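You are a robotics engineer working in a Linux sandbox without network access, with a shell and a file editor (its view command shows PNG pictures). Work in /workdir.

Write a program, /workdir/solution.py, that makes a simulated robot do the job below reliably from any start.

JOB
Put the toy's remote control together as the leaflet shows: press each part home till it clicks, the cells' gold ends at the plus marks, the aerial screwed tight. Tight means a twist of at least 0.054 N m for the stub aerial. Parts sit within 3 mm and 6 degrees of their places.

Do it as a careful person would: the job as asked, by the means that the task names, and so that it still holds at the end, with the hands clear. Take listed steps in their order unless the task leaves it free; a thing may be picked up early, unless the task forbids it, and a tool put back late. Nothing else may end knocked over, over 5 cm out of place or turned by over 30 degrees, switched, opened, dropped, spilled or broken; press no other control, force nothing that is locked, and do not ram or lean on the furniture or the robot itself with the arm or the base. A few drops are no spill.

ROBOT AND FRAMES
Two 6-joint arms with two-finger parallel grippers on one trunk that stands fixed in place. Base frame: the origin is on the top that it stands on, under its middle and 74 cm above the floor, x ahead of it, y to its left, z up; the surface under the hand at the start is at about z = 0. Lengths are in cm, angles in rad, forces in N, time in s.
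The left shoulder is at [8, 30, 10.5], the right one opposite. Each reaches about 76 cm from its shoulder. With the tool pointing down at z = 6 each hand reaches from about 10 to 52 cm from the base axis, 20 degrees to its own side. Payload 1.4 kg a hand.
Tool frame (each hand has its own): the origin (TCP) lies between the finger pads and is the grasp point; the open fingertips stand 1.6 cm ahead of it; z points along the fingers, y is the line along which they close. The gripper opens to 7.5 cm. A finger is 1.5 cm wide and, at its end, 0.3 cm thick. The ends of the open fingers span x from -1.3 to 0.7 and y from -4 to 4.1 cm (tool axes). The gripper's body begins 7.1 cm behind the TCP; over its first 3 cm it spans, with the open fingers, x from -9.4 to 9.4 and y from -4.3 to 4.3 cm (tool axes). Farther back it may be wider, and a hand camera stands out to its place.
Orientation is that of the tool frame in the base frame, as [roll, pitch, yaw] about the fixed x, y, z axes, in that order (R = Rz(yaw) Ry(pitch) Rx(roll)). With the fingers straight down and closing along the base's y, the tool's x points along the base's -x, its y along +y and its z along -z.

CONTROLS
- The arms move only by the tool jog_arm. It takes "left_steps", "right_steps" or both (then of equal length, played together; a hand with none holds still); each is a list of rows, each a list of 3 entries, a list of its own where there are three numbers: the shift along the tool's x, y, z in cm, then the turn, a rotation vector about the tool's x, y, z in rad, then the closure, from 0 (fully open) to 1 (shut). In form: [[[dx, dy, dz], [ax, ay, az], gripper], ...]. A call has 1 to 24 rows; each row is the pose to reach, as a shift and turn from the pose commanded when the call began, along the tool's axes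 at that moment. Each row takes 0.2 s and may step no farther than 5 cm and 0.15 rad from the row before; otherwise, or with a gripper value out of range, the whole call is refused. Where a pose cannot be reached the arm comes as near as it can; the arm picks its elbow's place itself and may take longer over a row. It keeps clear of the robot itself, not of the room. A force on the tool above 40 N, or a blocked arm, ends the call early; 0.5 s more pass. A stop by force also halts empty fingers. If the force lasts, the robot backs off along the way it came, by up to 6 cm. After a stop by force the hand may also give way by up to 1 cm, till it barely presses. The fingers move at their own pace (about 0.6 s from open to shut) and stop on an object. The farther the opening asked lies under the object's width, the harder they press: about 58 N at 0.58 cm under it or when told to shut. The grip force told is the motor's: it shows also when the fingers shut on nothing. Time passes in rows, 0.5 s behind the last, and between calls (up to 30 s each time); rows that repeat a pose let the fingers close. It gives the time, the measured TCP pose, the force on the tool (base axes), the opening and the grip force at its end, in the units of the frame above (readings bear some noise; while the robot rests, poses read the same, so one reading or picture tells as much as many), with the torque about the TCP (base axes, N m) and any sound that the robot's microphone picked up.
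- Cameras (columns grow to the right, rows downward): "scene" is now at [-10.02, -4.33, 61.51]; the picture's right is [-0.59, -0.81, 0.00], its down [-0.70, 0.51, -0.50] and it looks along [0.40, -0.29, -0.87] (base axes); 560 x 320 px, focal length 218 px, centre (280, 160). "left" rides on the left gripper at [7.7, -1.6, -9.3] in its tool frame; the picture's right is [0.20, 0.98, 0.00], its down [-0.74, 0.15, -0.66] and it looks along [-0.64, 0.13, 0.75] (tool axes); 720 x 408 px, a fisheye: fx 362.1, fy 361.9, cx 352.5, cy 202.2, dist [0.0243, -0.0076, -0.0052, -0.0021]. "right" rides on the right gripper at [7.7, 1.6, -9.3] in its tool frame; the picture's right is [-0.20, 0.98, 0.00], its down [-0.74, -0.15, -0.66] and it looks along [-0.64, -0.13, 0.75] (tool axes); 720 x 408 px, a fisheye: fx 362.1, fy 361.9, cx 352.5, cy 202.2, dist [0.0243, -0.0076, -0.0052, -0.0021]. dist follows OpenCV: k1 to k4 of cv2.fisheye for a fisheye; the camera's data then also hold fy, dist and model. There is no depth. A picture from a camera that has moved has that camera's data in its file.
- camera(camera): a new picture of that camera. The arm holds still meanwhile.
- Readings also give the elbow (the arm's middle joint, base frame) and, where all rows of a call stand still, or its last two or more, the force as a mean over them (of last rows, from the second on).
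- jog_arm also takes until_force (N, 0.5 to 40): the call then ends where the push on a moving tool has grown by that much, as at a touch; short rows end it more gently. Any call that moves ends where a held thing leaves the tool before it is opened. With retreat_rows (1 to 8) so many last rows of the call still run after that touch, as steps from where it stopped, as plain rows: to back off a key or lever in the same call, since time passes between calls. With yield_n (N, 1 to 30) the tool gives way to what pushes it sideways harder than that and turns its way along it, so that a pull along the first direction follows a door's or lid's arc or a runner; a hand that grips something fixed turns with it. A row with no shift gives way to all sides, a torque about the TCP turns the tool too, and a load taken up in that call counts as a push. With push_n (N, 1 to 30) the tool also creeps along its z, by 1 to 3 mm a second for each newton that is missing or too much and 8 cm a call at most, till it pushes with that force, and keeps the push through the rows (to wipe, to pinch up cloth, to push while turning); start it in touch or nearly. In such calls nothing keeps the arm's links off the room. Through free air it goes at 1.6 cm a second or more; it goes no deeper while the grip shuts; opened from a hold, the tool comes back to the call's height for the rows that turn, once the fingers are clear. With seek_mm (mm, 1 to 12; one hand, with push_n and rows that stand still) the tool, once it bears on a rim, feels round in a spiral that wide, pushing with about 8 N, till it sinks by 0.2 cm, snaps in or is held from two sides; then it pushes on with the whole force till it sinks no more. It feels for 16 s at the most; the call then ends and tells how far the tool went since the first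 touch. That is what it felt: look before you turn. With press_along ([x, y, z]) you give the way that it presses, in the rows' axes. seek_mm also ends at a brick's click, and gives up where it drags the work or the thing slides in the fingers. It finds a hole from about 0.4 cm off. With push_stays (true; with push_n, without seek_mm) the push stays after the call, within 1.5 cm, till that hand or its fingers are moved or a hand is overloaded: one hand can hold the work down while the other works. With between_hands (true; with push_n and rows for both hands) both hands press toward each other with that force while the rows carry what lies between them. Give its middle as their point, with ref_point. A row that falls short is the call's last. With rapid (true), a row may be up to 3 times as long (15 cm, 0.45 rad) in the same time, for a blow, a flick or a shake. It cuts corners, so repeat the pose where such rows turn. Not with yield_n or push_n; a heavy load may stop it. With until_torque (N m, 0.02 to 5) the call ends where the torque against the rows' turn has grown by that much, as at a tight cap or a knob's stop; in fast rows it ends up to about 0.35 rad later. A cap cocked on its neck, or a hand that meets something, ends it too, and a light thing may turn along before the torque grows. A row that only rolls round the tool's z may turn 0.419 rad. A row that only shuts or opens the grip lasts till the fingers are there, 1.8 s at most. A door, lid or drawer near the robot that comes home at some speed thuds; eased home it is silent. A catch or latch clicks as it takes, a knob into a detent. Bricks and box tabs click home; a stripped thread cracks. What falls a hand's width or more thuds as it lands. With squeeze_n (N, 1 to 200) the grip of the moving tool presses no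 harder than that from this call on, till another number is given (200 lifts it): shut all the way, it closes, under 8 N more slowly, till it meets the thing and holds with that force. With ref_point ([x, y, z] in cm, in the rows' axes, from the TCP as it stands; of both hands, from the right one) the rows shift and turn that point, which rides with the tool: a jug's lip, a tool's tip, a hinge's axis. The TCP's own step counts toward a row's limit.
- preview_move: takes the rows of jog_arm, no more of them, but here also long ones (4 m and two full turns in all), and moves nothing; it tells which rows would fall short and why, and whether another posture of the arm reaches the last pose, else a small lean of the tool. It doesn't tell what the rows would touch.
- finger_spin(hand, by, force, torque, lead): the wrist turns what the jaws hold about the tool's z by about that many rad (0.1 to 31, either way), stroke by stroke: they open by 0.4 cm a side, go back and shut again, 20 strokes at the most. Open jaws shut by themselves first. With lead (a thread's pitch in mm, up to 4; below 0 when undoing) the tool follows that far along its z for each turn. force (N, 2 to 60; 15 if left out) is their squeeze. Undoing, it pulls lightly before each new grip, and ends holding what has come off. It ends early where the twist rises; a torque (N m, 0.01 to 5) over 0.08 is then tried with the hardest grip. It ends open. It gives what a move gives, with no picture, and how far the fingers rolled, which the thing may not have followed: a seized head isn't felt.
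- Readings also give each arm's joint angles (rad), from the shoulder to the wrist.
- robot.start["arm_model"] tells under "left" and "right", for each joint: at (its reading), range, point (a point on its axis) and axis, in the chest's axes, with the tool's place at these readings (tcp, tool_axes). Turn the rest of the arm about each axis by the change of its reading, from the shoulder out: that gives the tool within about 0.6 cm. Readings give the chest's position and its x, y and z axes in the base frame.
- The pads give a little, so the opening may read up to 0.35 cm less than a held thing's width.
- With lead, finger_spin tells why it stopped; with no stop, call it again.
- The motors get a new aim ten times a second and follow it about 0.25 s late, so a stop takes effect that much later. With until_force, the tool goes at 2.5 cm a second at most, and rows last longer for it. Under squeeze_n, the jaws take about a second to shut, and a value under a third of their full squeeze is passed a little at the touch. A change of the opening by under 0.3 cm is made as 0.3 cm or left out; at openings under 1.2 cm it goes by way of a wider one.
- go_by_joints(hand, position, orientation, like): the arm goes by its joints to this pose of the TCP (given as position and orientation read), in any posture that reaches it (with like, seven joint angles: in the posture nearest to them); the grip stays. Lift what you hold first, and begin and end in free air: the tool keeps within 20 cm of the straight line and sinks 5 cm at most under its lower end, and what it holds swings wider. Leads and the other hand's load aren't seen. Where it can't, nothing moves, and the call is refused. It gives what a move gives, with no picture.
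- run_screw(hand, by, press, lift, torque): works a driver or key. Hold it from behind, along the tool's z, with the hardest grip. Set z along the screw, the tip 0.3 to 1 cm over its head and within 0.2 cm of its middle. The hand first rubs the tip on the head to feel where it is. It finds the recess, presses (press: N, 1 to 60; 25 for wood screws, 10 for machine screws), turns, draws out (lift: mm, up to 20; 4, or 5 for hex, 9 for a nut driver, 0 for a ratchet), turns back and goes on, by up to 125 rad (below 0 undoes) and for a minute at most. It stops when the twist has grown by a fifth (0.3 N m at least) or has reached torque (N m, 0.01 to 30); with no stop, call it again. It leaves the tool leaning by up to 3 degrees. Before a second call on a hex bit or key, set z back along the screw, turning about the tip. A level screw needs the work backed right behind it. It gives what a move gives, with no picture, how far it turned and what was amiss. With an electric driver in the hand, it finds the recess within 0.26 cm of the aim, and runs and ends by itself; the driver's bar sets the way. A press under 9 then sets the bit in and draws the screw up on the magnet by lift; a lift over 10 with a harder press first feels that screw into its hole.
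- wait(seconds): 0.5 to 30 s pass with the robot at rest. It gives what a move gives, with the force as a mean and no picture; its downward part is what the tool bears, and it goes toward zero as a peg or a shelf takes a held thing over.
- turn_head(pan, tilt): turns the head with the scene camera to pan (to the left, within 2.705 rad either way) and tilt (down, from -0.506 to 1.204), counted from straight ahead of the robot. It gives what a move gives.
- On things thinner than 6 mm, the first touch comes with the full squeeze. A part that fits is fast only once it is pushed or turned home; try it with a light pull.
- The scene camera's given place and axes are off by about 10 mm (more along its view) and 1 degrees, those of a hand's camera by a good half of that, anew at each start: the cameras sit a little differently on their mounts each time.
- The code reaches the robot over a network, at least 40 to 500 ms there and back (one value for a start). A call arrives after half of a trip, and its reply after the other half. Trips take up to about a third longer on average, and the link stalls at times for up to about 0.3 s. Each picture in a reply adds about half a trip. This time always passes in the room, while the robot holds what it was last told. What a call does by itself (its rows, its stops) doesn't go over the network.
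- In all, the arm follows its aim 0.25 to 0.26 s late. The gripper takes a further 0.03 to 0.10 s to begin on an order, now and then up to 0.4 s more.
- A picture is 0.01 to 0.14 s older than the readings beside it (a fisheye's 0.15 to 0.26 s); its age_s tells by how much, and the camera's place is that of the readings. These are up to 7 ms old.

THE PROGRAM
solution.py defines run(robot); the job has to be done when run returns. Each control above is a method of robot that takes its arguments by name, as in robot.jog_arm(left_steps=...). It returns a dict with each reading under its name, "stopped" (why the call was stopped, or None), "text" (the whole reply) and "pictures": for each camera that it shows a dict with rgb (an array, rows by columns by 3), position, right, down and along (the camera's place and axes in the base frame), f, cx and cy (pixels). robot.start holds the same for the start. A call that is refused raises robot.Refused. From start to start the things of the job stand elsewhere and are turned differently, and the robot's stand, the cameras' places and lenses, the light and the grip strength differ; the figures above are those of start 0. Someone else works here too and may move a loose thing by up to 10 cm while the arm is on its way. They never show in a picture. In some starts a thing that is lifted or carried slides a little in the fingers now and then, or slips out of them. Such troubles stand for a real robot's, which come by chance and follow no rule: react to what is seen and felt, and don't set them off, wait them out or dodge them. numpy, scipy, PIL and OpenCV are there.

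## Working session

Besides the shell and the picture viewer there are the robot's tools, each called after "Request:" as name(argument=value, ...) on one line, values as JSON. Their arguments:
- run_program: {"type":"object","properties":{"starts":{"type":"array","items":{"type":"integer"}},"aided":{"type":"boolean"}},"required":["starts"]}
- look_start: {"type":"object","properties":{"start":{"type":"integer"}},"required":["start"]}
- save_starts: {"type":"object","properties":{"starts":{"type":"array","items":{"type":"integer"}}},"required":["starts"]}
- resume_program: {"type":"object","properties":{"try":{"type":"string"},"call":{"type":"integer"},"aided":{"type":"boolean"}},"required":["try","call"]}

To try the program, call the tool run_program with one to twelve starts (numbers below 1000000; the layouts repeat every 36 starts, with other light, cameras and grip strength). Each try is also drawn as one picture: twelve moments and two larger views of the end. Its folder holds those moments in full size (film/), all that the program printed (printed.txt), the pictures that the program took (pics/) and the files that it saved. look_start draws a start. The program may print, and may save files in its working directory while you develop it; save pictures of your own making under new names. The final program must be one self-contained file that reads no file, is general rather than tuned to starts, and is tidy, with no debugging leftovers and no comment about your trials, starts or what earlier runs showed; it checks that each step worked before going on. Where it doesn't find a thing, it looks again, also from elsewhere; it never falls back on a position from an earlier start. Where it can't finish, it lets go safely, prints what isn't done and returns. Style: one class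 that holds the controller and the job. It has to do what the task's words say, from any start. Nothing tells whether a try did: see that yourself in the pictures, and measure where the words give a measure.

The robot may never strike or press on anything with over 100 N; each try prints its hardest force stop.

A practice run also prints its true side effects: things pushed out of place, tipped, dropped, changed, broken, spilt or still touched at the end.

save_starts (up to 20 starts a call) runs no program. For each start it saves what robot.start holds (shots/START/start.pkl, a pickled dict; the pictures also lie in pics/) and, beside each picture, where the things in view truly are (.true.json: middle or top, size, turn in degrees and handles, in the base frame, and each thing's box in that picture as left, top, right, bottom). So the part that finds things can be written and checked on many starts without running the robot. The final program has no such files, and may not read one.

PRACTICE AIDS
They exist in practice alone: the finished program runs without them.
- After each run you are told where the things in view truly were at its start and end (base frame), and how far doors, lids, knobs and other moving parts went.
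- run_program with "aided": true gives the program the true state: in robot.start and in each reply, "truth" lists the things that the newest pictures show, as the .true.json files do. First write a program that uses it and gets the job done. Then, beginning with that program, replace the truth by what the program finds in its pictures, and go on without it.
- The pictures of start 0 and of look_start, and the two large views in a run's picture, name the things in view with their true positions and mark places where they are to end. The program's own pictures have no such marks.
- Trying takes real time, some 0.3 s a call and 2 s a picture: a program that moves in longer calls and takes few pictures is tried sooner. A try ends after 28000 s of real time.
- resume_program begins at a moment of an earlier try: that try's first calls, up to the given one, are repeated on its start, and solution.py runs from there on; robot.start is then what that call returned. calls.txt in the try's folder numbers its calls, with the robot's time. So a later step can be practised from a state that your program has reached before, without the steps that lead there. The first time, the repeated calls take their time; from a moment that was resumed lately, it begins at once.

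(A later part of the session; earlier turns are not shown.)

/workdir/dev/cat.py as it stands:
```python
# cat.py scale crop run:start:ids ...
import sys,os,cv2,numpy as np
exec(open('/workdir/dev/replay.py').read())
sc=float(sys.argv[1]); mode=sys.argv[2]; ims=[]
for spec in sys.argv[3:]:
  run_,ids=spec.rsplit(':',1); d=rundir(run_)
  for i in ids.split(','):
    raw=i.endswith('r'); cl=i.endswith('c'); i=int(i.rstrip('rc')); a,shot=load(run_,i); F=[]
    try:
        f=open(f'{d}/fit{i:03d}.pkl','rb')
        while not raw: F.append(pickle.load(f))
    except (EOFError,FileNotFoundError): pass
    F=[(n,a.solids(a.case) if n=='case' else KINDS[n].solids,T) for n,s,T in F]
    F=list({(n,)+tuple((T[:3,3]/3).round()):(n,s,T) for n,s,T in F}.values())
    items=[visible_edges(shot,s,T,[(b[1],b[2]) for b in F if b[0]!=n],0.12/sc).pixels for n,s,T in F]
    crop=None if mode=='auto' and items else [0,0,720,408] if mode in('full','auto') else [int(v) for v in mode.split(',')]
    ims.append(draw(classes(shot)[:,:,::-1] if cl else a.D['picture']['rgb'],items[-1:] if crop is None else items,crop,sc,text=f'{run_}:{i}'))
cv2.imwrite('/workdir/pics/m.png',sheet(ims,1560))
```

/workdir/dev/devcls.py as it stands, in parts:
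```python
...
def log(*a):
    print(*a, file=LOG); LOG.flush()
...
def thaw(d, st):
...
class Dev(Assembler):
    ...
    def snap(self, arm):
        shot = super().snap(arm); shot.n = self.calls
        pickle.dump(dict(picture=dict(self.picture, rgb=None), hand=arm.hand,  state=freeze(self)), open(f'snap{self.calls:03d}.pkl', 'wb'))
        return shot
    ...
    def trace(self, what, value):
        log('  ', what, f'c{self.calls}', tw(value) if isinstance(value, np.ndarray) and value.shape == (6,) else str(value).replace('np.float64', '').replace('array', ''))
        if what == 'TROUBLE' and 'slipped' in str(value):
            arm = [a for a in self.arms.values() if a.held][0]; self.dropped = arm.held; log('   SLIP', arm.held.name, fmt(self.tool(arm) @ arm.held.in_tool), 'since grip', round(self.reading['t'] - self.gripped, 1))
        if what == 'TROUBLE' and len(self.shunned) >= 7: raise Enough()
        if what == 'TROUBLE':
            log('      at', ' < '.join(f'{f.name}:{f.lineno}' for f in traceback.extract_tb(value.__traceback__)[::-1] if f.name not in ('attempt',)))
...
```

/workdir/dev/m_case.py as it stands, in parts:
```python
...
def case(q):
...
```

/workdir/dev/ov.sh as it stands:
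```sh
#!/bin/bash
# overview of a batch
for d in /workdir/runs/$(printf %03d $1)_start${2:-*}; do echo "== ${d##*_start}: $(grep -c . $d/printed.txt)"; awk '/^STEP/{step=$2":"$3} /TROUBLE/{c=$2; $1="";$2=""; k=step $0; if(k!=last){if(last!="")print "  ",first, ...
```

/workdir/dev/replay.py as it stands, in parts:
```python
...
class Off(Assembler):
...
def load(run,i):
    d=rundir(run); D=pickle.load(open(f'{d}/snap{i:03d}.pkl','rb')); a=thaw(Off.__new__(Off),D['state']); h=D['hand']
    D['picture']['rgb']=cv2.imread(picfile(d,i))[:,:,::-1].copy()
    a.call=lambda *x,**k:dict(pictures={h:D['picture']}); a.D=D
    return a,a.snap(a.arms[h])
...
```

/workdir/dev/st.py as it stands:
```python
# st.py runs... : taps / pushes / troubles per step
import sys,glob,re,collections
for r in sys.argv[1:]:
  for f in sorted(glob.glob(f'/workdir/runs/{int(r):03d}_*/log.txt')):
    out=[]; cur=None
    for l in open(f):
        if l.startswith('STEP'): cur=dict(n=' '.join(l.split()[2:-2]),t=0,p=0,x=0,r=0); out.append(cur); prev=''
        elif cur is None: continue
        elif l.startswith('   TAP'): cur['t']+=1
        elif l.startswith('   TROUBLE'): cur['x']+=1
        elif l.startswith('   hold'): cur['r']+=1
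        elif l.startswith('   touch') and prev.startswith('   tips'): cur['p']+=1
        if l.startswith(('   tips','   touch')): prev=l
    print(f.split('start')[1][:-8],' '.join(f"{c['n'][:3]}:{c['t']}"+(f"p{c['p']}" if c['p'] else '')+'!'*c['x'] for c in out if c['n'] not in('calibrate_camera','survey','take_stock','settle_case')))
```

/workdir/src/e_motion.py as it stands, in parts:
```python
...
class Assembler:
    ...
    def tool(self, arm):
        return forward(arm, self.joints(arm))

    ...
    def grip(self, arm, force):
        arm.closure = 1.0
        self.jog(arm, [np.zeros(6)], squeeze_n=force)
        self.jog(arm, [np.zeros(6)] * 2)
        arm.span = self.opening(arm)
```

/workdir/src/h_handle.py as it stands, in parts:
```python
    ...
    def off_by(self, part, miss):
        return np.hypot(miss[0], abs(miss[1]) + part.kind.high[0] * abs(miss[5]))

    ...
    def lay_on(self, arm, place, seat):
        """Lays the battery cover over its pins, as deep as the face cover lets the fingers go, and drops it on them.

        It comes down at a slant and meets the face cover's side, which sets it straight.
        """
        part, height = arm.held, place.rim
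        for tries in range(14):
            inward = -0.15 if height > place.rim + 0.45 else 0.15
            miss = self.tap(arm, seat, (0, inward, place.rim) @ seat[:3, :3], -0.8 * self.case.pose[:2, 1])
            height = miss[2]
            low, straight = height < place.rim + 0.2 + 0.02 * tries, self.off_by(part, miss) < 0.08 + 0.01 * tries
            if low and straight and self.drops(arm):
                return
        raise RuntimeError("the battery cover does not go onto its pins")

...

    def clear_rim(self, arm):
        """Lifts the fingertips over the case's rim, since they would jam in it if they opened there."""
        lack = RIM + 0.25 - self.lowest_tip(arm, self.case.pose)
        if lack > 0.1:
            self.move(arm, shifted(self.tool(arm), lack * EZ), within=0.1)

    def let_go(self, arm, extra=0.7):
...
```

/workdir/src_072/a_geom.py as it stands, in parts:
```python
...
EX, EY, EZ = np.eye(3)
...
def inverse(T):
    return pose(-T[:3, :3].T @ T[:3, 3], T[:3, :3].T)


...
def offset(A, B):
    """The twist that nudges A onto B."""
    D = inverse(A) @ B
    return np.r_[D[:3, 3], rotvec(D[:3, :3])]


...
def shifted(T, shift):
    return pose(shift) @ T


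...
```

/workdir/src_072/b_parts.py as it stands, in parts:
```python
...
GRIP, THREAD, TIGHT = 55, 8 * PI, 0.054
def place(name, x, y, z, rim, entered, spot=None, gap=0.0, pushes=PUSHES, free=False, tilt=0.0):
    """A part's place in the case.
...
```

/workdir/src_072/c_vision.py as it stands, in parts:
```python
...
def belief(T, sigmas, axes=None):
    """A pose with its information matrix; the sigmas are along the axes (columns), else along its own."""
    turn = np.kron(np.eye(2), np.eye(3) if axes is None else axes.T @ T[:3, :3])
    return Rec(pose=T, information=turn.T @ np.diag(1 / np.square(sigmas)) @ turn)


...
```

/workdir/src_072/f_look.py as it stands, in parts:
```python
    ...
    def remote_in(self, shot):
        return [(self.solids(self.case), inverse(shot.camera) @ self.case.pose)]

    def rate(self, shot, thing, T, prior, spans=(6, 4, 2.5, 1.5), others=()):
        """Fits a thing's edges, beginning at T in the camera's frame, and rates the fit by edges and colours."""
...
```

Request:
run_program(starts=[192,193,194,195,196,197,198,199,200,201,202,203], aided=true)

```text
start 192: the program ran to its end; ended at 1422 s after 894 calls; force stops 0; side effects: none; picture: runs/078_start192/film.png
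truly, at the start (base frame, cm): remote control case middle [23.0, -2.8, 1.7], turned -150.0 degrees; horn button middle [38.4, -11.6, 0.9], turned 100.0 degrees; battery cell middle [8.7, 12.2, 0.7], turned 145.0 degrees; battery cell middle [27.4, 25.7, 1.0], turned 61.0 degrees; circuit board middle [30.3, 15.9, 2.0], turned -102.0 degrees; lever switch middle [11.9, -19.2, 1.0], turned 55.0 degrees; lever switch middle [29.4, -18.6, 1.0], turned 54.0 degrees; radio module middle [31.9, -12.9, 0.5], turned 41.0 degrees; face cover middle [24.4, -46.4, 0.7], turned 172.0 degrees; lever knob middle [38.5, -40.1, 0.6], turned 156.0 degrees; lever knob middle [16.0, -15.0, 0.6], turned 99.0 degrees; stub aerial middle [22.8, 10.5, 4.2], turned -102.0 degrees; battery cover middle [28.6, -32.3, 0.6], turned 57.0 degrees; parts rest middle [27.0, 15.6, 0.8], turned -102.0 degrees; remote control leaflet middle [54.8, -9.2, 13.3], turned -88.0 degrees; core pin holder middle [26.0, 66.5, 1.0], turned -90.0 degrees
truly, at the end (base frame, cm): remote control case middle [23.3, -2.8, 1.7], turned -156.0 degrees; horn button middle [23.8, -3.9, 2.2], turned 2.0 degrees; battery cell middle [20.0, -2.2, 1.4], turned -155.0 degrees; battery cell middle [25.1, 0.0, 1.4], turned -156.0 degrees; lever switch middle [27.6, -2.3, 2.7], turned -155.0 degrees; face cover middle [23.8, -3.9, 1.9], turned -156.0 degrees; lever knob middle [27.6, -2.2, 3.9], turned 62.0 degrees; lever knob middle [20.1, -5.5, 3.9], turned -36.0 degrees; stub aerial middle [17.6, -6.7, 6.3], turned -52.0 degrees; battery cover middle [22.6, -1.1, 1.8], turned 24.0 degrees; parts rest middle [27.1, 15.6, 0.8], turned -101.0 degrees; remote control leaflet middle [54.8, -9.2, 13.3], turned -88.0 degrees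; core pin holder middle [26.0, 66.5, 1.0], turned -90.0 degrees

start 193: the program ran to its end; ended at 2436 s after 1190 calls; force stops 0; side effects: none; picture: runs/078_start193/film.png
truly, at the start (base frame, cm): remote control case middle [32.2, 17.7, 1.7], turned -52.0 degrees; battery cell middle [16.1, 47.7, 0.7], turned -162.0 degrees; battery cell middle [29.9, 40.5, 1.3], turned -31.0 degrees; circuit board middle [36.3, 42.4, 2.0], turned -98.0 degrees; lever switch middle [18.4, -26.9, 1.0], turned 94.0 degrees; lever switch middle [12.2, 3.6, 1.0], turned -68.0 degrees; radio module middle [32.1, -20.7, 0.5], turned 26.0 degrees; face cover middle [27.4, -1.1, 0.7], turned 3.0 degrees; lever knob middle [43.9, -2.8, 0.6], turned 143.0 degrees; lever knob middle [38.8, 5.7, 0.6], turned 92.0 degrees; stub aerial middle [29.2, 36.5, 4.2], turned -98.0 degrees; battery cover middle [10.7, 14.5, 0.6], turned 156.0 degrees; parts rest middle [33.0, 41.8, 0.8], turned -98.0 degrees; remote control leaflet middle [59.7, 27.1, 13.3], turned -90.0 degrees
truly, at the end (base frame, cm): remote control case middle [20.6, 0.3, 1.7], turned -30.0 degrees; horn button middle [21.2, 1.3, 2.2], turned 114.0 degrees; battery cell middle [17.2, 0.1, 1.4], turned -29.0 degrees; battery cell middle [22.0, -2.8, 1.4], turned -28.0 degrees; lever switch middle [17.6, 3.4, 2.7], turned -31.0 degrees; face cover middle [21.2, 1.3, 1.9], turned -30.0 degrees; lever knob middle [17.6, 3.3, 3.9], turned 77.0 degrees; lever knob middle [24.7, -0.8, 3.9], turned 165.0 degrees; stub aerial middle [27.0, -2.1, 6.3], turned 114.0 degrees; battery cover middle [19.6, -1.4, 1.8], turned -30.0 degrees; remote control leaflet middle [59.7, 27.1, 13.3], turned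 -90.0 degrees; parts rest middle [33.0, 41.9, 0.8], turned -98.0 degrees

start 194: the program ran to its end; ended at 1350 s after 921 calls; force stops 0; side effects: none; picture: runs/078_start194/film.png
truly, at the start (base frame, cm): remote control case middle [21.6, 3.9, 1.7], turned -4.0 degrees; horn button middle [21.4, -23.1, 0.9], turned 5.0 degrees; battery cell middle [11.7, 21.7, 0.7], turned -105.0 degrees; battery cell middle [35.8, 19.4, 1.3], turned 95.0 degrees; circuit board middle [42.9, 12.8, 2.0], turned -90.0 degrees; lever switch middle [22.9, -8.6, 1.0], turned -29.0 degrees; lever switch middle [39.2, -17.7, 1.0], turned -84.0 degrees; radio module middle [44.0, -7.5, 0.5], turned 54.0 degrees; face cover middle [26.0, -36.4, 0.7], turned -25.0 degrees; stub aerial middle [36.6, 6.0, 4.2], turned -90.0 degrees; battery cover middle [32.8, -11.5, 0.6], turned 88.0 degrees; parts rest middle [39.7, 11.8, 0.8], turned -90.0 degrees; remote control leaflet middle [59.7, 2.3, 13.3], turned -90.0 degrees
truly, at the end (base frame, cm): remote control case middle [22.1, 4.7, 1.7], turned -9.0 degrees; horn button middle [22.2, 5.8, 2.2], turned 27.0 degrees; battery cell middle [19.0, 3.2, 1.4], turned -8.0 degrees; lever switch middle [26.3, 5.1, 2.7], turned -9.0 degrees; lever switch middle [18.2, 6.5, 2.7], turned 81.0 degrees; face cover middle [22.2, 5.8, 1.9], turned -9.0 degrees; lever knob middle [26.3, 5.1, 3.9], turned -136.0 degrees; lever knob middle [18.2, 6.5, 3.9], turned 130.0 degrees; stub aerial middle [29.0, 4.7, 6.3], turned -113.0 degrees; battery cover middle [21.7, 2.8, 1.8], turned 171.0 degrees; parts rest middle [39.6, 11.8, 0.8], turned -91.0 degrees; remote control leaflet middle [59.7, 2.3, 13.3], turned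 -90.0 degrees

start 195: the program ran to its end; ended at 1918 s after 1176 calls; force stops 0; side effects: none; picture: runs/078_start195/film.png
truly, at the start (base frame, cm): remote control case middle [4.9, -13.8, 1.7], turned -26.0 degrees; horn button middle [23.6, -31.4, 0.9], turned 20.0 degrees; battery cell middle [37.4, -1.2, 0.7], turned 91.0 degrees; battery cell middle [23.1, 22.2, 1.3], turned -119.0 degrees; circuit board middle [25.9, 18.4, 2.0], turned -119.0 degrees; lever switch middle [37.4, -36.0, 1.0], turned -175.0 degrees; lever switch middle [22.3, -8.8, 1.0], turned 154.0 degrees; face cover middle [32.4, -21.4, 0.7], turned 103.0 degrees; lever knob middle [28.0, -39.6, 0.6], turned 116.0 degrees; lever knob middle [41.7, -39.2, 0.6], turned 37.0 degrees; stub aerial middle [17.2, 15.4, 4.2], turned -119.0 degrees; battery cover middle [42.6, -15.0, 0.6], turned -98.0 degrees; parts rest middle [22.7, 19.1, 0.8], turned -119.0 degrees; remote control leaflet middle [56.5, -11.7, 13.3], turned -92.0 degrees; core pin holder middle [26.0, 66.5, 1.0], turned -90.0 degrees
truly, at the end (base frame, cm): remote control case middle [20.7, 2.5, 1.7], turned -12.0 degrees; horn button middle [21.0, 3.6, 2.2], turned 32.0 degrees; battery cell middle [23.1, 0.0, 1.4], turned -14.0 degrees; battery cell middle [17.6, 1.2, 1.4], turned -12.0 degrees; lever switch middle [17.0, 4.5, 2.7], turned 78.0 degrees; lever switch middle [25.0, 2.7, 2.7], turned -13.0 degrees; face cover middle [21.0, 3.6, 1.9], turned -12.0 degrees; lever knob middle [25.0, 2.7, 3.9], turned 179.0 degrees; lever knob middle [17.0, 4.5, 3.9], turned 63.0 degrees; stub aerial middle [27.6, 2.2, 6.3], turned -127.0 degrees; battery cover middle [20.3, 0.6, 1.8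], turned -12.0 degrees; parts rest middle [22.7, 19.1, 0.8], turned -119.0 degrees; remote control leaflet middle [56.5, -11.7, 13.3], turned -92.0 degrees; core pin holder middle [26.0, 66.5, 1.0], turned -90.0 degrees

start 196: the program ran to its end; ended at 1450 s after 973 calls; force stops 0; side effects: none; picture: runs/078_start196/film.png
truly, at the start (base frame, cm): remote control case middle [13.6, 3.8, 1.7], turned 174.0 degrees; battery cell middle [47.8, 20.5, 0.7], turned 96.0 degrees; battery cell middle [42.2, 13.4, 0.7], turned -110.0 degrees; circuit board middle [32.7, 20.0, 2.0], turned -90.0 degrees; lever switch middle [34.1, -15.9, 1.0], turned 13.0 degrees; lever switch middle [41.2, -15.3, 1.0], turned 111.0 degrees; radio module middle [25.6, -2.3, 0.5], turned 144.0 degrees; face cover middle [28.5, -25.5, 0.7], turned 89.0 degrees; lever knob middle [45.1, 4.6, 0.6], turned -67.0 degrees; lever knob middle [34.8, -23.4, 0.6], turned -143.0 degrees; stub aerial middle [26.5, 13.2, 4.2], turned -90.0 degrees; battery cover middle [36.1, -8.5, 0.6], turned -16.0 degrees; parts rest middle [29.5, 19.0, 0.8], turned -90.0 degrees; remote control leaflet middle [59.0, -5.6, 13.3], turned -87.0 degrees; core pin holder middle [31.0, 71.5, 1.0], turned -90.0 degrees
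truly, at the end (base frame, cm): remote control case middle [19.7, 0.0, 1.7], turned -111.0 degrees; horn button middle [20.8, -0.5, 2.2], turned -134.0 degrees; battery cell middle [18.9, 3.3, 1.4], turned -112.0 degrees; battery cell middle [16.9, -2.0, 1.4], turned -112.0 degrees; lever switch middle [19.3, -4.3, 2.7], turned 69.0 degrees; lever switch middle [22.2, 3.4, 2.7], turned -20.0 degrees; face cover middle [20.8, -0.5, 1.9], turned -111.0 degrees; lever knob middle [22.2, 3.4, 3.9], turned 64.0 degrees; lever knob middle [19.3, -4.3, 3.9], turned 115.0 degrees; stub aerial middle [18.4, -6.8, 6.3], turned -160.0 degrees; battery cover middle [17.9, 0.7, 1.8], turned 69.0 degrees; parts rest middle [29.5, 19.0, 0.8], turned -90.0 degrees; remote control leaflet middle [59.0, -5.6, 13.3], turned -87.0 degrees

start 197: the program ran to its end; ended at 2843 s after 1537 calls; force stops 0; side effects: none; picture: runs/078_start197/film.png
truly, at the start (base frame, cm): remote control case middle [24.6, 6.8, 1.7], turned 153.0 degrees; horn button middle [18.9, -6.3, 0.9], turned 147.0 degrees; battery cell middle [20.3, 21.2, 0.7], turned 61.0 degrees; battery cell middle [23.6, 29.2, 0.7], turned -92.0 degrees; circuit board middle [38.9, 23.8, 2.0], turned -124.0 degrees; lever switch middle [9.4, 0.9, 1.0], turned -127.0 degrees; lever switch middle [37.4, -7.8, 1.0], turned -53.0 degrees; radio module middle [-3.0, -18.6, 0.5], turned -91.0 degrees; face cover middle [22.9, -26.4, 0.7], turned -139.0 degrees; lever knob middle [41.9, 0.0, 0.6], turned 156.0 degrees; lever knob middle [32.2, -6.0, 0.6], turned 45.0 degrees; stub aerial middle [30.0, 21.6, 4.2], turned -124.0 degrees; battery cover middle [6.7, -12.5, 0.6], turned 136.0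 degrees; parts rest middle [35.7, 24.7, 0.8], turned -124.0 degrees; remote control leaflet middle [56.9, 6.2, 13.3], turned -89.0 degrees
truly, at the end (base frame, cm): remote control case middle [20.0, -11.1, 1.7], turned -1.0 degrees; horn button middle [20.0, -10.0, 2.2], turned 147.0 degrees; battery cell middle [22.8, -13.1, 1.3], turned -2.0 degrees; battery cell middle [17.2, -13.0, 1.4], turned -1.0 degrees; lever switch middle [24.1, -10.1, 2.7], turned -2.0 degrees; lever switch middle [15.9, -9.9, 2.7], turned -1.0 degrees; face cover middle [20.0, -9.9, 1.9], turned -1.0 degrees; lever knob middle [15.9, -9.9, 3.9], turned 159.0 degrees; lever knob middle [24.1, -10.1, 3.9], turned 52.0 degrees; stub aerial middle [26.8, -10.1, 6.3], turned -44.0 degrees; battery cover middle [19.9, -15.9, 0.6], turned -2.0 degrees; parts rest middle [35.7, 24.7, 0.8], turned -124.0 degrees; remote control leaflet middle [56.9, 6.2, 13.3], turned -89.0 degrees
ENOUGH

start 198: the program ran to its end; ended at 1682 s after 982 calls; force stops 0; side effects: none; picture: runs/078_start198/film.png
truly, at the start (base frame, cm): remote control case middle [33.5, -24.6, 1.7], turned 157.0 degrees; horn button middle [22.5, -22.4, 0.9], turned -145.0 degrees; battery cell middle [43.2, 7.7, 0.7], turned -108.0 degrees; battery cell middle [46.7, -3.3, 0.7], turned 102.0 degrees; circuit board middle [21.5, 14.7, 2.0], turned -69.0 degrees; lever switch middle [13.8, -13.8, 1.0], turned -92.0 degrees; lever switch middle [30.2, -54.6, 1.0], turned -8.0 degrees; radio module middle [14.7, -49.3, 0.5], turned -92.0 degrees; face cover middle [29.2, -39.2, 0.7], turned -125.0 degrees; lever knob middle [30.1, -8.4, 0.6], turned 108.0 degrees; lever knob middle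 [29.7, -49.7, 0.6], turned 33.0 degrees; stub aerial middle [18.1, 6.1, 4.2], turned -69.0 degrees; battery cover middle [39.4, -8.2, 0.6], turned -88.0 degrees; remote control leaflet middle [59.4, -10.2, 13.3], turned -90.0 degrees; parts rest middle [18.9, 12.6, 0.8], turned -69.0 degrees; core pin holder middle [31.0, 61.5, 1.0], turned -90.0 degrees
truly, at the end (base frame, cm): remote control case middle [24.7, -7.6, 1.7], turned -166.0 degrees; horn button middle [25.0, -8.7, 2.2], turned 109.0 degrees; battery cell middle [27.0, -5.1, 1.4], turned -165.0 degrees; lever switch middle [29.0, -7.7, 2.7], turned -166.0 degrees; face cover middle [25.0, -8.8, 1.9], turned -166.0 degrees; lever knob middle [21.0, -9.7, 3.9], turned -85.0 degrees; lever knob middle [29.0, -7.7, 3.9], turned 163.0 degrees; stub aerial middle [18.4, -10.4, 6.3], turned -34.0 degrees; battery cover middle [24.2, -5.7, 1.8], turned -166.0 degrees; parts rest middle [18.9, 12.6, 0.8], turned -69.0 degrees; remote control leaflet middle [59.4, -10.2, 13.3], turned -90.0 degrees; core pin holder middle [31.0, 61.5, 1.0], turned -90.0 degrees

start 199: the program ran to its end; ended at 1445 s after 923 calls; force stops 0; side effects: none; picture: runs/078_start199/film.png
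truly, at the start (base frame, cm): remote control case middle [20.8, 2.4, 1.7], turned 171.0 degrees; horn button middle [15.6, -13.5, 0.9], turned -94.0 degrees; battery cell middle [21.8, 11.5, 0.7], turned -135.0 degrees; battery cell middle [28.4, 37.2, 0.7], turned -130.0 degrees; circuit board middle [41.9, 26.8, 2.0], turned -83.0 degrees; lever switch middle [14.9, -23.3, 1.0], turned -101.0 degrees; lever switch middle [23.8, -17.5, 1.0], turned -100.0 degrees; radio module middle [18.9, -18.0, 0.5], turned 83.0 degrees; face cover middle [33.8, -22.7, 0.7], turned -46.0 degrees; lever knob middle [26.6, -13.3, 0.6], turned 165.0 degrees; lever knob middle [50.2, -25.1, 0.6], turned 90.0 degrees; stub aerial middle [36.6, 19.3, 4.2], turned -83.0 degrees; battery cover middle [38.8, 0.4, 0.6], turned -144.0 degrees; parts rest middle [38.9, 25.4, 0.8], turned -83.0 degrees; remote control leaflet middle [60.3, 3.7, 13.3], turned -91.0 degrees
truly, at the end (base frame, cm): remote control case middle [20.8, 1.5, 1.7], turned -8.0 degrees; horn button middle [21.0, 2.6, 2.2], turned -141.0 degrees; lever switch middle [16.9, 3.2, 2.7], turned 83.0 degrees; face cover middle [20.9, 2.6, 1.9], turned -8.0 degrees; lever knob middle [25.0, 2.0, 3.9], turned -178.0 degrees; lever knob middle [16.9, 3.2, 3.9], turned 108.0 degrees; stub aerial middle [27.7, 1.7, 6.3], turned -62.0 degrees; battery cover middle [20.5, -0.4, 1.8], turned 172.0 degrees; parts rest middle [38.9, 25.4, 0.8], turned -83.0 degrees; remote control leaflet middle [60.3, 3.7, 13.3], turned -91.0 degrees

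start 200: the program ran to its end; ended at 1547 s after 1051 calls; force stops 0; side effects: none; picture: runs/078_start200/film.png
truly, at the start (base frame, cm): remote control case middle [32.0, -0.2, 1.7], turned 175.0 degrees; battery cell middle [43.1, 8.2, 0.7], turned -176.0 degrees; battery cell middle [22.1, 13.4, 1.3], turned 172.0 degrees; circuit board middle [31.4, 16.5, 2.0], turned -95.0 degrees; lever switch middle [7.9, -0.6, 1.0], turned 70.0 degrees; lever switch middle [29.6, -29.9, 1.0], turned -178.0 degrees; radio module middle [14.7, -22.0, 0.5], turned -159.0 degrees; face cover middle [27.0, -23.8, 0.7], turned -175.0 degrees; lever knob middle [44.2, -1.8, 0.6], turned 52.0 degrees; lever knob middle [26.3, -40.7, 0.6], turned -124.0 degrees; stub aerial middle [24.6, 10.3, 4.2], turned -95.0 degrees; battery cover middle [15.5, -10.5, 0.6], turned 154.0 degrees; parts rest middle [28.1, 15.8, 0.8], turned -95.0 degrees; remote control leaflet middle [60.0, -16.5, 13.3], turned -93.0 degrees; core pin holder middle [31.0, 66.5, 1.0], turned -90.0 degrees
truly, at the end (base frame, cm): remote control case middle [31.3, -2.6, 1.7], turned 156.0 degrees; horn button middle [30.8, -3.7, 2.2], turned -124.0 degrees; battery cell middle [29.5, 0.2, 1.4], turned 157.0 degrees; battery cell middle [34.6, -2.0, 1.4], turned 156.0 degrees; lever switch middle [27.1, -2.0, 2.7], turned -115.0 degrees; lever switch middle [34.6, -5.4, 2.7], turned -114.0 degrees; face cover middle [30.8, -3.7, 1.9], turned 156.0 degrees; lever knob middle [27.1, -2.0, 3.9], turned -132.0 degrees; lever knob middle [34.6, -5.4, 3.9], turned 43.0 degrees; stub aerial middle [24.6, -1.0, 6.3], turned -118.0 degrees; battery cover middle [32.1, -0.9, 1.8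], turned -24.0 degrees; parts rest middle [28.1, 15.8, 0.8], turned -95.0 degrees; remote control leaflet middle [60.0, -16.5, 13.3], turned -93.0 degrees

start 201: the program ran to its end; ended at 1357 s after 948 calls; force stops 0; side effects: none; picture: runs/078_start201/film.png
truly, at the start (base frame, cm): remote control case middle [19.9, -3.0, 1.7], turned 104.0 degrees; horn button middle [24.1, -41.9, 0.9], turned 22.0 degrees; battery cell middle [23.8, 32.0, 0.7], turned 5.0 degrees; battery cell middle [16.3, 16.6, 0.7], turned -86.0 degrees; circuit board middle [32.7, 20.0, 2.0], turned -90.0 degrees; lever switch middle [18.0, -19.3, 1.0], turned -115.0 degrees; lever switch middle [29.6, -9.3, 1.0], turned -160.0 degrees; radio module middle [25.8, -16.1, 0.5], turned 62.0 degrees; face cover middle [40.4, -31.8, 0.7], turned -4.0 degrees; lever knob middle [22.4, -22.7, 0.6], turned -48.0 degrees; lever knob middle [24.3, -31.2, 0.6], turned 77.0 degrees; stub aerial middle [26.5, 13.2, 4.2], turned -90.0 degrees; battery cover middle [41.7, 2.2, 0.6], turned 75.0 degrees; parts rest middle [29.5, 19.0, 0.8], turned -90.0 degrees; remote control leaflet middle [60.8, -5.5, 13.3], turned -87.0 degrees; core pin holder middle [31.0, 71.5, 1.0], turned -90.0 degrees
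truly, at the end (base frame, cm): remote control case middle [18.7, -2.7, 1.7], turned 93.0 degrees; horn button middle [17.5, -2.8, 2.2], turned 79.0 degrees; lever switch middle [17.7, -6.8, 2.7], turned 2.0 degrees; lever switch middle [17.3, 1.4, 2.7], turned -178.0 degrees; face cover middle [17.5, -2.7, 1.9], turned 92.0 degrees; lever knob middle [17.3, 1.4, 3.9], turned 101.0 degrees; lever knob middle [17.7, -6.8, 3.9], turned -148.0 degrees; stub aerial middle [17.1, 4.1, 6.3], turned -81.0 degrees; battery cover middle [20.6, -2.6, 1.8], turned 93.0 degrees; parts rest middle [29.5, 19.0, 0.8], turned -90.0 degrees; remote control leaflet middle [60.8, -5.5, 13.3], turned -87.0 degrees

start 202: the program ran to its end; ended at 1894 s after 1044 calls; force stops 0; side effects: none; picture: runs/078_start202/film.png
truly, at the start (base frame, cm): remote control case middle [27.4, -18.0, 1.7], turned 78.0 degrees; horn button middle [26.4, -30.9, 0.9], turned 34.0 degrees; battery cell middle [21.1, 8.5, 1.0], turned -14.0 degrees; battery cell middle [10.3, 8.8, 0.7], turned 58.0 degrees; circuit board middle [32.7, 10.0, 2.0], turned -90.0 degrees; lever switch middle [21.2, -4.2, 1.0], turned -65.0 degrees; lever switch middle [47.1, -33.1, 1.0], turned 72.0 degrees; radio module middle [35.1, -28.0, 0.5], turned 2.0 degrees; face cover middle [40.9, -46.8, 0.7], turned 164.0 degrees; lever knob middle [39.2, -32.7, 0.6], turned 53.0 degrees; stub aerial middle [26.5, 3.2, 4.2], turned -90.0 degrees; battery cover middle [7.9, -8.8, 0.6], turned 170.0 degrees; parts rest middle [29.5, 9.0, 0.8], turned -90.0 degrees; remote control leaflet middle [53.8, -2.4, 13.3], turned -109.0 degrees; core pin holder middle [31.0, 61.5, 1.0], turned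 -90.0 degrees
truly, at the end (base frame, cm): remote control case middle [27.4, -11.9, 1.7], turned 55.0 degrees; horn button middle [26.5, -11.2, 2.2], turned 88.0 degrees; battery cell middle [27.4, -15.3, 1.4], turned 56.0 degrees; lever switch middle [28.9, -7.9, 2.7], turned 55.0 degrees; lever switch middle [24.1, -14.6, 2.7], turned -35.0 degrees; face cover middle [26.5, -11.2, 1.9], turned 55.0 degrees; lever knob middle [28.9, -7.9, 3.9], turned 12.0 degrees; lever knob middle [24.2, -14.6, 3.9], turned -113.0 degrees; stub aerial middle [30.4, -5.7, 6.3], turned 44.0 degrees; battery cover middle [29.0, -13.0, 1.8], turned 55.0 degrees; parts rest middle [29.5, 9.0, 0.8], turned -90.0 degrees; remote control leaflet middle [53.8, -2.4, 13.3], turned -109.0 degrees

start 203: the program ran to its end; ended at 1774 s after 1202 calls; force stops 0; side effects: none; picture: runs/078_start203/film.png
truly, at the start (base frame, cm): remote control case middle [16.7, -7.2, 1.7], turned -171.0 degrees; battery cell middle [33.5, 22.4, 0.7], turned -15.0 degrees; battery cell middle [11.4, 7.8, 0.7], turned -65.0 degrees; circuit board middle [34.1, 9.9, 2.0], turned -91.0 degrees; lever switch middle [10.2, -52.2, 1.0], turned -102.0 degrees; lever switch middle [24.4, -27.6, 1.0], turned -176.0 degrees; radio module middle [43.5, -40.2, 0.5], turned -30.0 degrees; face cover middle [34.1, -40.3, 0.7], turned -83.0 degrees; lever knob middle [42.7, -10.4, 0.6], turned 174.0 degrees; lever knob middle [15.2, -17.0, 0.6], turned 157.0 degrees; stub aerial middle [27.7, 3.3, 4.2], turned -91.0 degrees; battery cover middle [36.5, -22.2, 0.6], turned -56.0 degrees; remote control leaflet middle [61.7, -17.6, 13.3], turned -89.0 degrees; parts rest middle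 [30.9, 9.0, 0.8], turned -91.0 degrees; core pin holder middle [31.0, 61.5, 1.0], turned -90.0 degrees
truly, at the end (base frame, cm): remote control case middle [15.7, -7.5, 1.7], turned 23.0 degrees; horn button middle [15.2, -6.4, 2.2], turned 167.0 degrees; battery cell middle [33.5, 22.4, 0.7], turned -15.0 degrees; battery cell middle [18.3, 12.3, 0.7], turned 30.0 degrees; lever switch middle [11.5, -8.0, 2.7], turned -68.0 degrees; lever switch middle [19.0, -4.8, 2.7], turned -157.0 degrees; face cover middle [15.2, -6.4, 1.9], turned 23.0 degrees; lever knob middle [11.5, -8.0, 3.9], turned 157.0 degrees; lever knob middle [19.0, -4.8, 3.9], turned 164.0 degrees; stub aerial middle [21.5, -3.7, 6.3], turned 44.0 degrees; battery cover middle [36.5, -22.2, 0.6], turned -56.0 degrees; parts rest middle [30.9, 9.0, 0.8], turned -91.0 degrees; core pin holder middle [31.0, 61.5, 1.0], turned -90.0 degrees
ENOUGH
```

```bash
cd /workdir; dev/ov.sh 78; python dev/st.py 78; grep -H "AGAIN\|pop\| drop " runs/078*/log.txt | sed 's/runs.078_start//;s/.log.txt//' | tr -s ' ' | tr '\n' ';'
```

```text
== 192: 0
== 193: 0
   c789 14:cell  no hand reaches the place for the cell x1
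   c871 14:cell  the right arm finds no way x1
   c971 15:cell  no hand reaches the place for the cell x4
== 194: 0
   c350 10:face  the face cover has been moved x1
== 195: 0
== 196: 0
== 197: 1
   c90 6:switch  the right arm finds no way x2
   c212 7:switch  the lying switch has been moved x1
   c949 16:battery  the battery cover does not sit home x3
   c1164 16:battery  the battery cover does not go onto its pins x2
   c1400 16:battery  the battery cover does not sit home x3
== 198: 0
== 199: 0
   c194 7:switch  the lying switch has been moved x1
   c794 15:cell  the cell has been moved x1
== 200: 0
== 201: 0
   SLIP switch [15.91, -20.01, 4.45, -0.46, 1.14, 29.84] since grip 2.2
   LANDED [([16.1, -19.7, 1.4], [0.0, 2.7], 29.0, 0)]
   c186 7:switch  the switch has slipped out x1
   SLIP cell [27.71, -0.69, 4.67, -0.36, 3.71, 29.98] since grip 1.7
   LANDED [([28.1, -0.7, 0.7], [-0.1, 1.5], 30.0, 12), ([20.5, 0.2, 1.3], [0.4, 2.2], 94.0, 19)]
   c827 15:cell  the cell has slipped out x1
== 202: 0
   c232 7:switch  the right arm finds no way x1
   c410 10:face  the right arm finds no way x1
== 203: 1
   SLIP board [15.43, -7.15, 3.11, -0.92, 1.12, 29.83] since grip 13.2
   LANDED [([15.8, -6.6, 1.9], [1.3, 2.4], 30.0, 0)]
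   c105 5:board  the board has slipped out x1
   c177 6:switch  the lying switch has been moved x1
   c885 14:cell  the cell is not where it was x8
192 boa:1 swi:2 swi:4 but:3 mod:3 fac:1 kno:1 kno:1 aer:6 cel:1p1 cel:1p1 bat:1p1
193 boa:2 swi:2 swi:5 but:3 mod:1 fac:2 kno:3 kno:1 aer:2 cel:1p1!! cel:1p1!!!! bat:2p1
194 boa:1 swi:1 swi:4 but:2 mod:1 fac:1! kno:3 kno:2 aer:3 cel:1p1 cel:1p1 bat:2p1
195 boa:1 swi:7 swi:2 but:3 mod:1 fac:1 kno:1 kno:1 aer:3 cel:1p1 cel:1p1 bat:1p1
196 boa:1 swi:1 swi:1 but:3 mod:3 fac:1 kno:2 kno:3 aer:2 cel:1p1 cel:1p1 bat:2p1
197 boa:1 swi:1!! swi:2! but:2 mod:3 fac:1 kno:1 kno:1 aer:3 cel:1p1 cel:1p1 bat:50p6!!!!!!!!
198 boa:1 swi:1 swi:1 but:3 mod:3 fac:3 kno:1 kno:1 aer:11 cel:1p1 cel:9p1 bat:1p1
199 boa:1 swi:1 swi:3! but:3 mod:5 fac:1 kno:2 kno:1 aer:3 cel:1p1 cel:1p1! bat:5p1
200 boa:1 swi:1 swi:2 but:3 mod:1 fac:3 kno:5 kno:4 aer:2 cel:1p1 cel:1p1 bat:1p1
201 boa:1 swi:2 swi:1! but:3 mod:2 fac:1 kno:3 kno:3 aer:2 cel:1p1 cel:1p1! bat:2p1
202 boa:1 swi:1 swi:1! but:3 mod:5 fac:1! kno:3 kno:6 aer:2 cel:1p1 cel:1p1 bat:2p1
203 boa:1! swi:3! swi:1 but:3 mod:3 fac:1 kno:1 kno:1 aer:2 cel:0!!!!!!!!
192: drop c876 0.49;193: drop c1172 0.77;194: drop c901 0.21;195: drop c1158 0.45;196: drop c953 0.39;197: drop c905 0.2;197: drop c927 -0.19;197: drop c1137 -0.1;197: drop c1162 -0.18;197: drop c1280 -0.05;197: drop c1331 -0.05;197: drop c1338 -0.08;197: drop c1351 -0.03;197: drop c1361 0.04;197: drop c1380 0.93;198: drop c960 0.22;199: drop c901 0.19;200: drop c1033 0.31;201: drop c928 0.54;202: drop c1027 0.62;
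```

```bash
cd /workdir && awk '/^STEP 16/{f=1} f' runs/078_start197/log.txt | grep -E "plan|TAP|truth|drop|grip|hold|TROUBLE" | head -24 | cut -c1-120 | tr -s ' '; for s in 194 198 199; do awk '/^STEP 16/{f=1} f' runs/078_start$s/log.txt | grep -E "TAP|truth|drop|grip" | tail -4 | cut -c1-120 | tr -s ' '; done
```

```text
 plan c868 ('battery cover', 'right', (0.6000000000000001), (0.0), None)
 grip c882 2.25 51.8 [0.0, 0.7, 1.3]
 hold c882 [0.1, 0.01, -0.0] [0.1, -0.2, -0.0]
 TAP c894 0.02 -2.0 1.88 0.24 0.95 -179.69 F 1.2 0.3 3.6 o 2.25
 truth [([-0.12, -1.97, 2.7], [2.0, 3.3], 0, 0)]
 TAP c897 0.02 -1.95 2.13 1.36 -0.51 -179.88 F 0.4 0.3 4.8 o 2.25
 truth [([-0.07, -1.89, 2.9], [2.2, 3.7], 0, 1)]
 TAP c900 0.11 -1.97 1.84 0.1 0.12 -179.97 F 1.0 1.4 4.1 o 2.25
 truth [([-0.07, -1.89, 2.6], [2.0, 3.3], 0, 1)]
 TAP c903 -0.01 -1.97 1.85 0.15 -0.01 -179.97 F 1.5 1.0 3.5 o 2.25
 truth [([-0.12, -1.97, 2.6], [1.9, 3.3], 0, 1)]
 drop c905 0.2
 grip c907 2.25 52.1 [-0.7, -0.3, 0.6]
 TAP c910 -0.16 -1.81 2.53 -0.79 -0.18 179.94 F 0.4 -0.8 6.3 o 2.25
 truth [([-0.01, -1.8, 3.1], [2.3, 3.9], 0, 10)]
 TAP c913 -0.2 -1.71 2.52 -0.7 -0.49 179.94 F -0.2 -1.9 5.3 o 2.25
 truth [([-0.09, -1.75, 3.1], [2.3, 3.9], 0, 9)]
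 TAP c916 -0.21 -1.73 2.54 -0.72 -0.69 -179.98 F -0.2 -0.5 4.2 o 2.25
 truth [([-0.09, -1.75, 3.1], [2.3, 3.9], 0, 9)]
 TAP c919 0.15 -2.4 1.86 -0.0 -1.1 179.7 F 0.5 -0.1 4.8 o 2.25
 truth [([0.4, -2.44, 2.4], [1.6, 3.1], 0, 8)]
 TAP c922 0.16 -2.05 2.0 1.28 -0.93 179.82 F -0.3 1.0 4.6 o 2.23
 truth [([0.4, -2.08, 2.4], [1.7, 3.1], 0, 4)]
 TAP c925 -0.05 -1.88 2.03 -0.56 -1.25 179.75 F 0.9 -0.1 4.5 o 2.23
 TAP c899 -0.01 -1.91 1.7 2.0 -0.62 -179.71 F -0.8 -1.8 3.9 o 2.26
 truth [([0.1, -1.91, 2.4], [1.8, 3.1], -180, 1)]
 drop c901 0.21
 grip c903 0.0 33.4 [-0.2, -1.0, -0.4]
 TAP c958 -0.05 -1.91 1.56 -0.05 -0.01 0.12 F -0.8 1.1 3.3 o 2.23
 truth [([-0.05, -1.84, 2.2], [1.5, 2.9], 0, 3)]
 drop c960 0.22
 grip c962 0.0 35.4 [0.5, 0.8, 0.6]
 TAP c899 0.07 -1.91 1.47 0.25 -0.32 -0.3 F 0.0 -1.3 3.4 o 2.2
 truth [([-0.03, -1.92, 2.2], [1.5, 2.8], -180, 0)]
 drop c901 0.19
 grip c903 0.0 41.6 [0.0, 1.4, 2.7]
```

```bash
cd /workdir && export OMP_NUM_THREADS=1 && cat > /tmp/t.py <<'E'
exec(open('/workdir/dev/replay.py').read())
import re
rows=[]
for f in sorted(glob.glob('/workdir/runs/04[789]_*/log.txt')+glob.glob('/workdir/runs/06[02]_*/log.txt')+glob.glob('/workdir/runs/078_*/log.txt')):
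    s=open(f).read()
    if 'STEP 16' not in s: continue
    L=s[s.index('STEP 16'):].split('\n'); T=[]
    for l,m in zip(L,L[1:]):
        w=l.split()
        if w and w[0] in('drop','tips') or 'TROUBLE' in l and T: break
        if w and w[0]=='TAP' and 'truth [(' in m:
            t=eval(m.split('truth')[1])[0]; T.append((int(w[1][1:]),float(w[2]),t[0][0],float(w[4]),t[1][0],float(w[3]),t[0][1]))
    if not T: continue
    T=np.array(T); d=os.path.dirname(f)
    try: a=thaw(Off.__new__(Off),pickle.load(open(f'{d}/snap{int(T[-1,0]):03d}.pkl','rb'))['state'])
    except Exception as e: continue
    arm=a.busy; cam=inverse(a.case.pose)@a.tool(arm)@arm.mount; sg=np.sign(cam[0,3])
    ang=np.degrees(np.arctan2(abs(cam[0,3])-7.5,cam[2,3]-3))
    rows.append((ang,d.split('/')[-1],arm.hand[0],sg,len(T),np.mean(T[:,1]-T[:,2])*sg,np.mean(T[:,3]-T[:,4]),np.mean(T[:,5]-T[:,6])))
for r in sorted(rows): print('%5.0f %s %s %2d n%2d dx %5.2f dz %5.2f dy %5.2f'%r)
E
python /tmp/t.py | awk '{a=int(($1+100)/8); n[a]++; x[a]+=$(NF-4); xx[a]+=$(NF-4)^2; z[a]+=$(NF-2); zz[a]+=$(NF-2)^2; y[a]+=$NF; g[a]+=$1} END{for(a in n) printf "ang %.0f n %d dx %.3f sd %.3f dz %.2f sd %.2f dy %.3f\n", g[a]/n[a], n[a], x[a]/n[a], sqrt(xx[a]/n[a]-(x[a]/n[a])^2), z[a]/n[a], sqrt(zz[a]/n[a]-(z[a]/n[a])^2), y[a]/n[a]}' | sort -k2 -n;  python dev/cat.py 1 auto 78:197:903 78:197:905r 78:197:910r 78:194:899
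```

```text
ang 2 n 2 dx -0.015 sd 0.015 dz 0.07 sd 0.07 dy -0.045
ang 17 n 15 dx -0.022 sd 0.045 dz 0.01 sd 0.06 dy -0.002
ang 21 n 6 dx 0.043 sd 0.133 dz 0.07 sd 0.07 dy -0.022
ang 31 n 27 dx -0.031 sd 0.063 dz 0.02 sd 0.05 dy -0.029
ang 41 n 3 dx 0.010 sd 0.170 dz 0.07 sd 0.16 dy -0.070
ang 64 n 1 dx -0.040 sd 0.000 dz -0.02 sd 0.00 dy -0.020
```

View /workdir/pics/m.png

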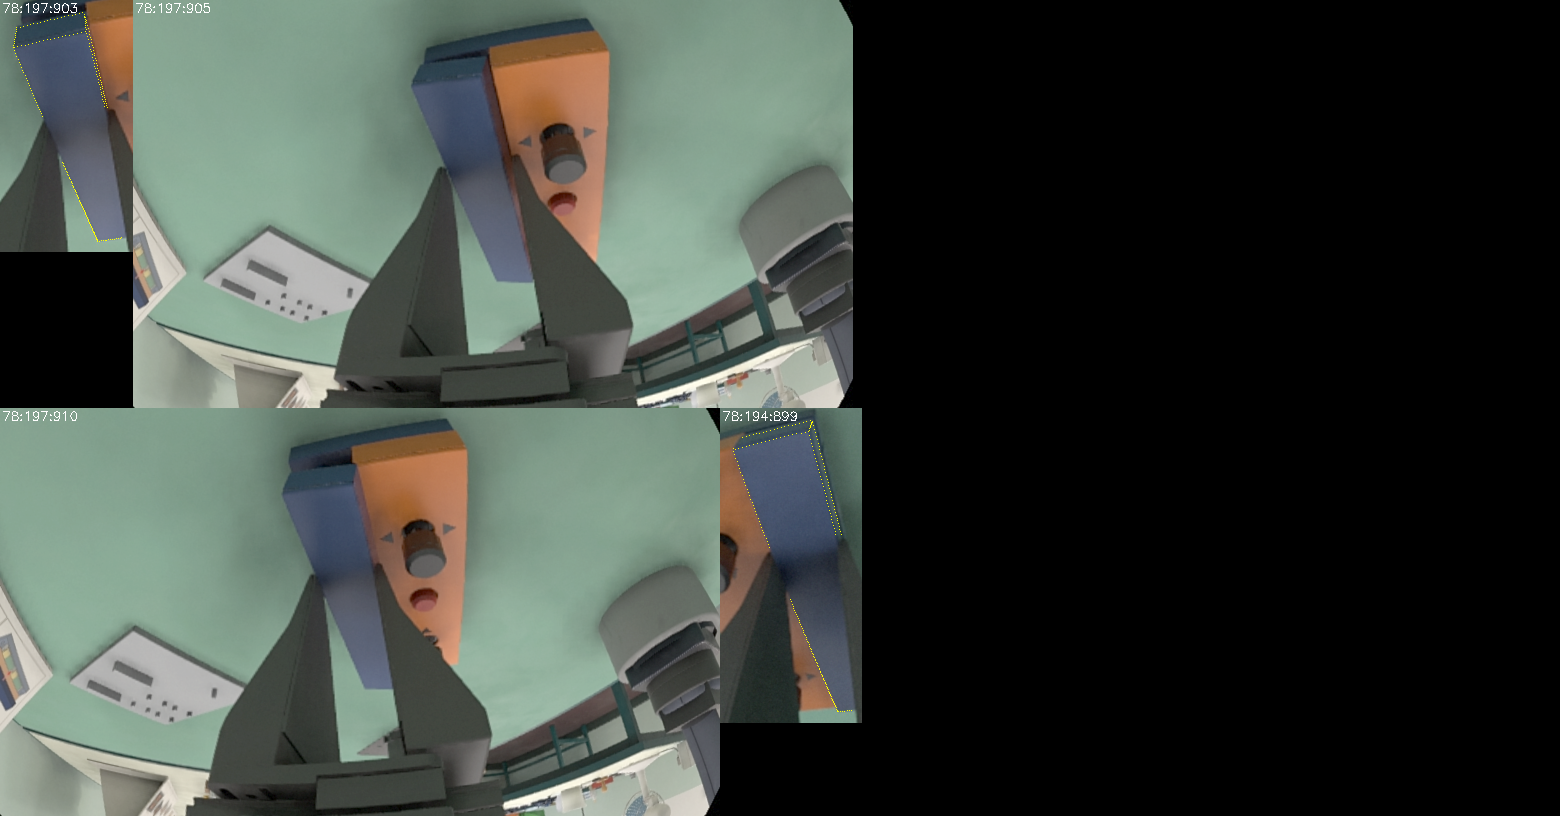

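```bash
cd /workdir && python - <<'E'
exec(open('dev/ed.py').read())
s=open('src/h_handle.py').read()
a=s.index('            low, straight = height'); b=s.index('    def clear_rim(')
s=s[:a]+'''            if height < place.rim + 0.2 + 0.02 * tries and self.off_by(part, miss) < 0.08 + 0.01 * tries:
                return self.drop(arm)
        raise RuntimeError("the battery cover does not go onto its pins")

    def drop(self, arm):
        """Opens the fingers a little. A part that stays on top of its pins would topple, so it is gripped again."""
        part = arm.held
        self.let_go(arm, 0.45)
        shot = self.snap(arm)
        guesses = [inverse(shot.camera) @ shifted(part.pose, -depth * EZ) for depth in (0, 0.5)]
        fits = [self.rate(shot, part, T, belief(T, (0.02, 0.05, 0.3, 0.01, 0.01, 0.005)), others=self.remote_in(shot))
                for T in guesses]
        sunk = -offset(guesses[0], max(fits, key=lambda result: result.merit).pose)[2]
        self.trace("drop", round(sunk, 2))
        if sunk < 0.3:
            self.grip(arm, GRIP)
            if arm.span > 0.5:
                arm.held, part.holder = part, arm.hand
                raise RuntimeError(f"the {part.name} has not dropped onto its pins")

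'''+s[b:]
open('src/h_handle.py','w').write(s)
E
awk '/^STEP 14/{f=1} f' runs/078_start203/log.txt | head -34 | cut -c1-150 | tr -s ' '
```

```text
STEP 14 cell CHECKPOINT 850
 loc 853 l cell q0.94 s0.82 n141 [11.05, 7.37, 0.35, 0.06, 0.07, -64.9] e0.6 0.2s
 plan c853 ('cell', 'left', (2.641770233729777), (0.041770233729777444), ([32., -6.]))
 loc 856 l cell q0.91 s0.80 n156 [11.19, 7.59, 0.48, -0.01, 0.29, -64.28] e0.3 0.2s
 loc 859 l cell q0.85 s0.83 n169 [11.1, 7.7, 0.67, -0.04, 0.64, -64.62] e0.3 0.2s
 touch c862 2.82 15.98 0.09 -179.67 -0.13 89.09 F 0.0 0.4 3.1 o 3.02
 floor c862 0.26419910898645727
 loc 859 l cell q0.83 s0.83 n175 [11.04, 7.79, 0.86, -0.09, 2.82, -64.36] e0.4 0.0s
 grip c867 1.25 58.9 [-0.3, 0.3, 0.7]
 hold c867 [-0.02, 0.06, -0.05] [0.1, -0.3, -0.2]
 touch c872 15.5 -5.45 0.32 0.14 0.28 33.78 F 1.1 0.0 2.4 o 1.25
 loc 878 r cell q0.84 s0.72 n124 [31.96, -5.61, 0.04, 0.18, 0.02, 59.98] e0.1 0.2s
 plan c878 ('cell', 'right', (2.683281879181169), (0.041770233729777444), None)
 loc 881 r cell q0.69 s0.56 n112 [32.13, -5.55, 0.47, -0.04, 0.33, 59.65] e0.3 0.2s
 loc 885 r cell None 0.3s
 TROUBLE c885 the cell is not where it was
 at sight:1670 < pick:1684 < fetch:1602 < bring:2293 < fit_part:2373
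 loc 888 r case q0.71 s0.59 n1263 [15.33, -7.62, 0.13, 0.36, 0.22, 23.15] e0.4 0.6s
 loc 890 r case q0.87 s0.62 n150 [15.64, -7.93, 0.22, 1.52, -0.34, 24.79] e0.5 0.2s
 loc 890 r cell q0.84 s0.75 n126 [32.13, -5.77, 0.05, -0.01, -0.37, 59.66] e0.2 1.7s
 plan c890 ('cell', 'left', (3.1977246307520923), (0.061805626741593234), ([18., 6.]))
 loc 894 l cell q0.95 s0.80 n173 [31.65, -5.77, 0.19, -0.06, 1.34, 60.11] e0.3 0.2s
 loc 898 l cell q0.90 s0.80 n181 [31.79, -5.67, 0.42, -0.05, 1.12, 59.9] e0.1 0.2s
 touch c903 15.65 -4.69 -0.26 -178.95 -2.27 -145.03 F 0.5 -1.6 2.4 o 2.96
 floor c903 0.19732844724479204
 loc 898 l cell q0.85 s0.81 n175 [31.77, -5.75, 0.57, -0.06, 2.51, 60.09] e0.1 0.0s
 grip c909 1.25 58.8 [-0.5, 0.4, -0.2]
 hold c909 [-0.08, 0.17, -0.34] [-0.0, -0.1, -0.2]
 touch c913 8.08 11.66 0.21 -1.86 -0.53 -25.1 F 1.0 0.3 2.9 o 1.25
 loc 917 l cell q0.94 s0.79 n134 [18.36, 5.7, 0.31, -0.04, 1.12, -0.83] e0.4 0.1s
 plan c917 ('cell', 'right', (4.357861358050258), (0.061805626741593234), None)
 loc 921 r cell q0.59 s0.52 n103 [18.63, 6.06, 0.56, 0.17, -0.5, 0.37] e0.1 0.6s
 loc 926 r cell None 0.2s
 TROUBLE c926 the cell is not where it was
```

```bash
cd /workdir && export OMP_NUM_THREADS=1 && awk '/^STEP 14/{f=1} f' runs/078_start203/log.txt | grep -E "plan|cell None|TROUBLE" | cut -c1-110 | tr -s ' ' | tail -22;  python dev/cat.py 0.7 full 78:203:881 78:203:885r 78:203:921 78:203:926r
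```

```text
 plan c973 ('cell', 'right', (3.5726610313072396), (0.09428980553437984), ([18., 12.]))
 plan c1003 ('cell', 'right', (3.2519684829036892), (0.09428980553437984), None)
 loc 1007 r cell None 0.5s
 TROUBLE c1007 the cell is not where it was
 plan c1015 ('cell', 'right', (4.051811359639101), (0.09435299570639), ([ 28., -10.]))
 plan c1037 ('cell', 'right', (3.1159081793992054), (0.09435299570639), None)
 loc 1042 r cell None 0.3s
 TROUBLE c1042 the cell is not where it was
 plan c1047 ('cell', 'right', (4.890689739339978), (0.4038511640731766), ([32., -6.]))
 plan c1073 ('cell', 'right', (4.480335916515578), (0.4038511640731766), None)
 loc 1080 r cell None 0.3s
 TROUBLE c1080 the cell is not where it was
 plan c1085 ('cell', 'right', (4.000869635785488), (0.36081209025955746), ([18., 12.]))
 plan c1108 ('cell', 'left', (4.106164512576143), (0.36081209025955746), ([18., 12.]))
 plan c1134 ('cell', 'right', (4.482464984013741), (0.36081209025955746), None)
 loc 1143 r cell None 0.3s
 TROUBLE c1143 the cell is not where it was
 plan c1150 ('cell', 'left', (4.845813890143552), (0.3969100872706637), ([18., 12.]))
 plan c1173 ('cell', 'left', (3.715526191806152), (0.3969100872706637), ([18., 12.]))
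 plan c1193 ('cell', 'right', (8.957600132292427), (0.3969100872706637), None)
 loc 1202 r cell None 0.3s
 TROUBLE c1202 the cell is not where it was
```

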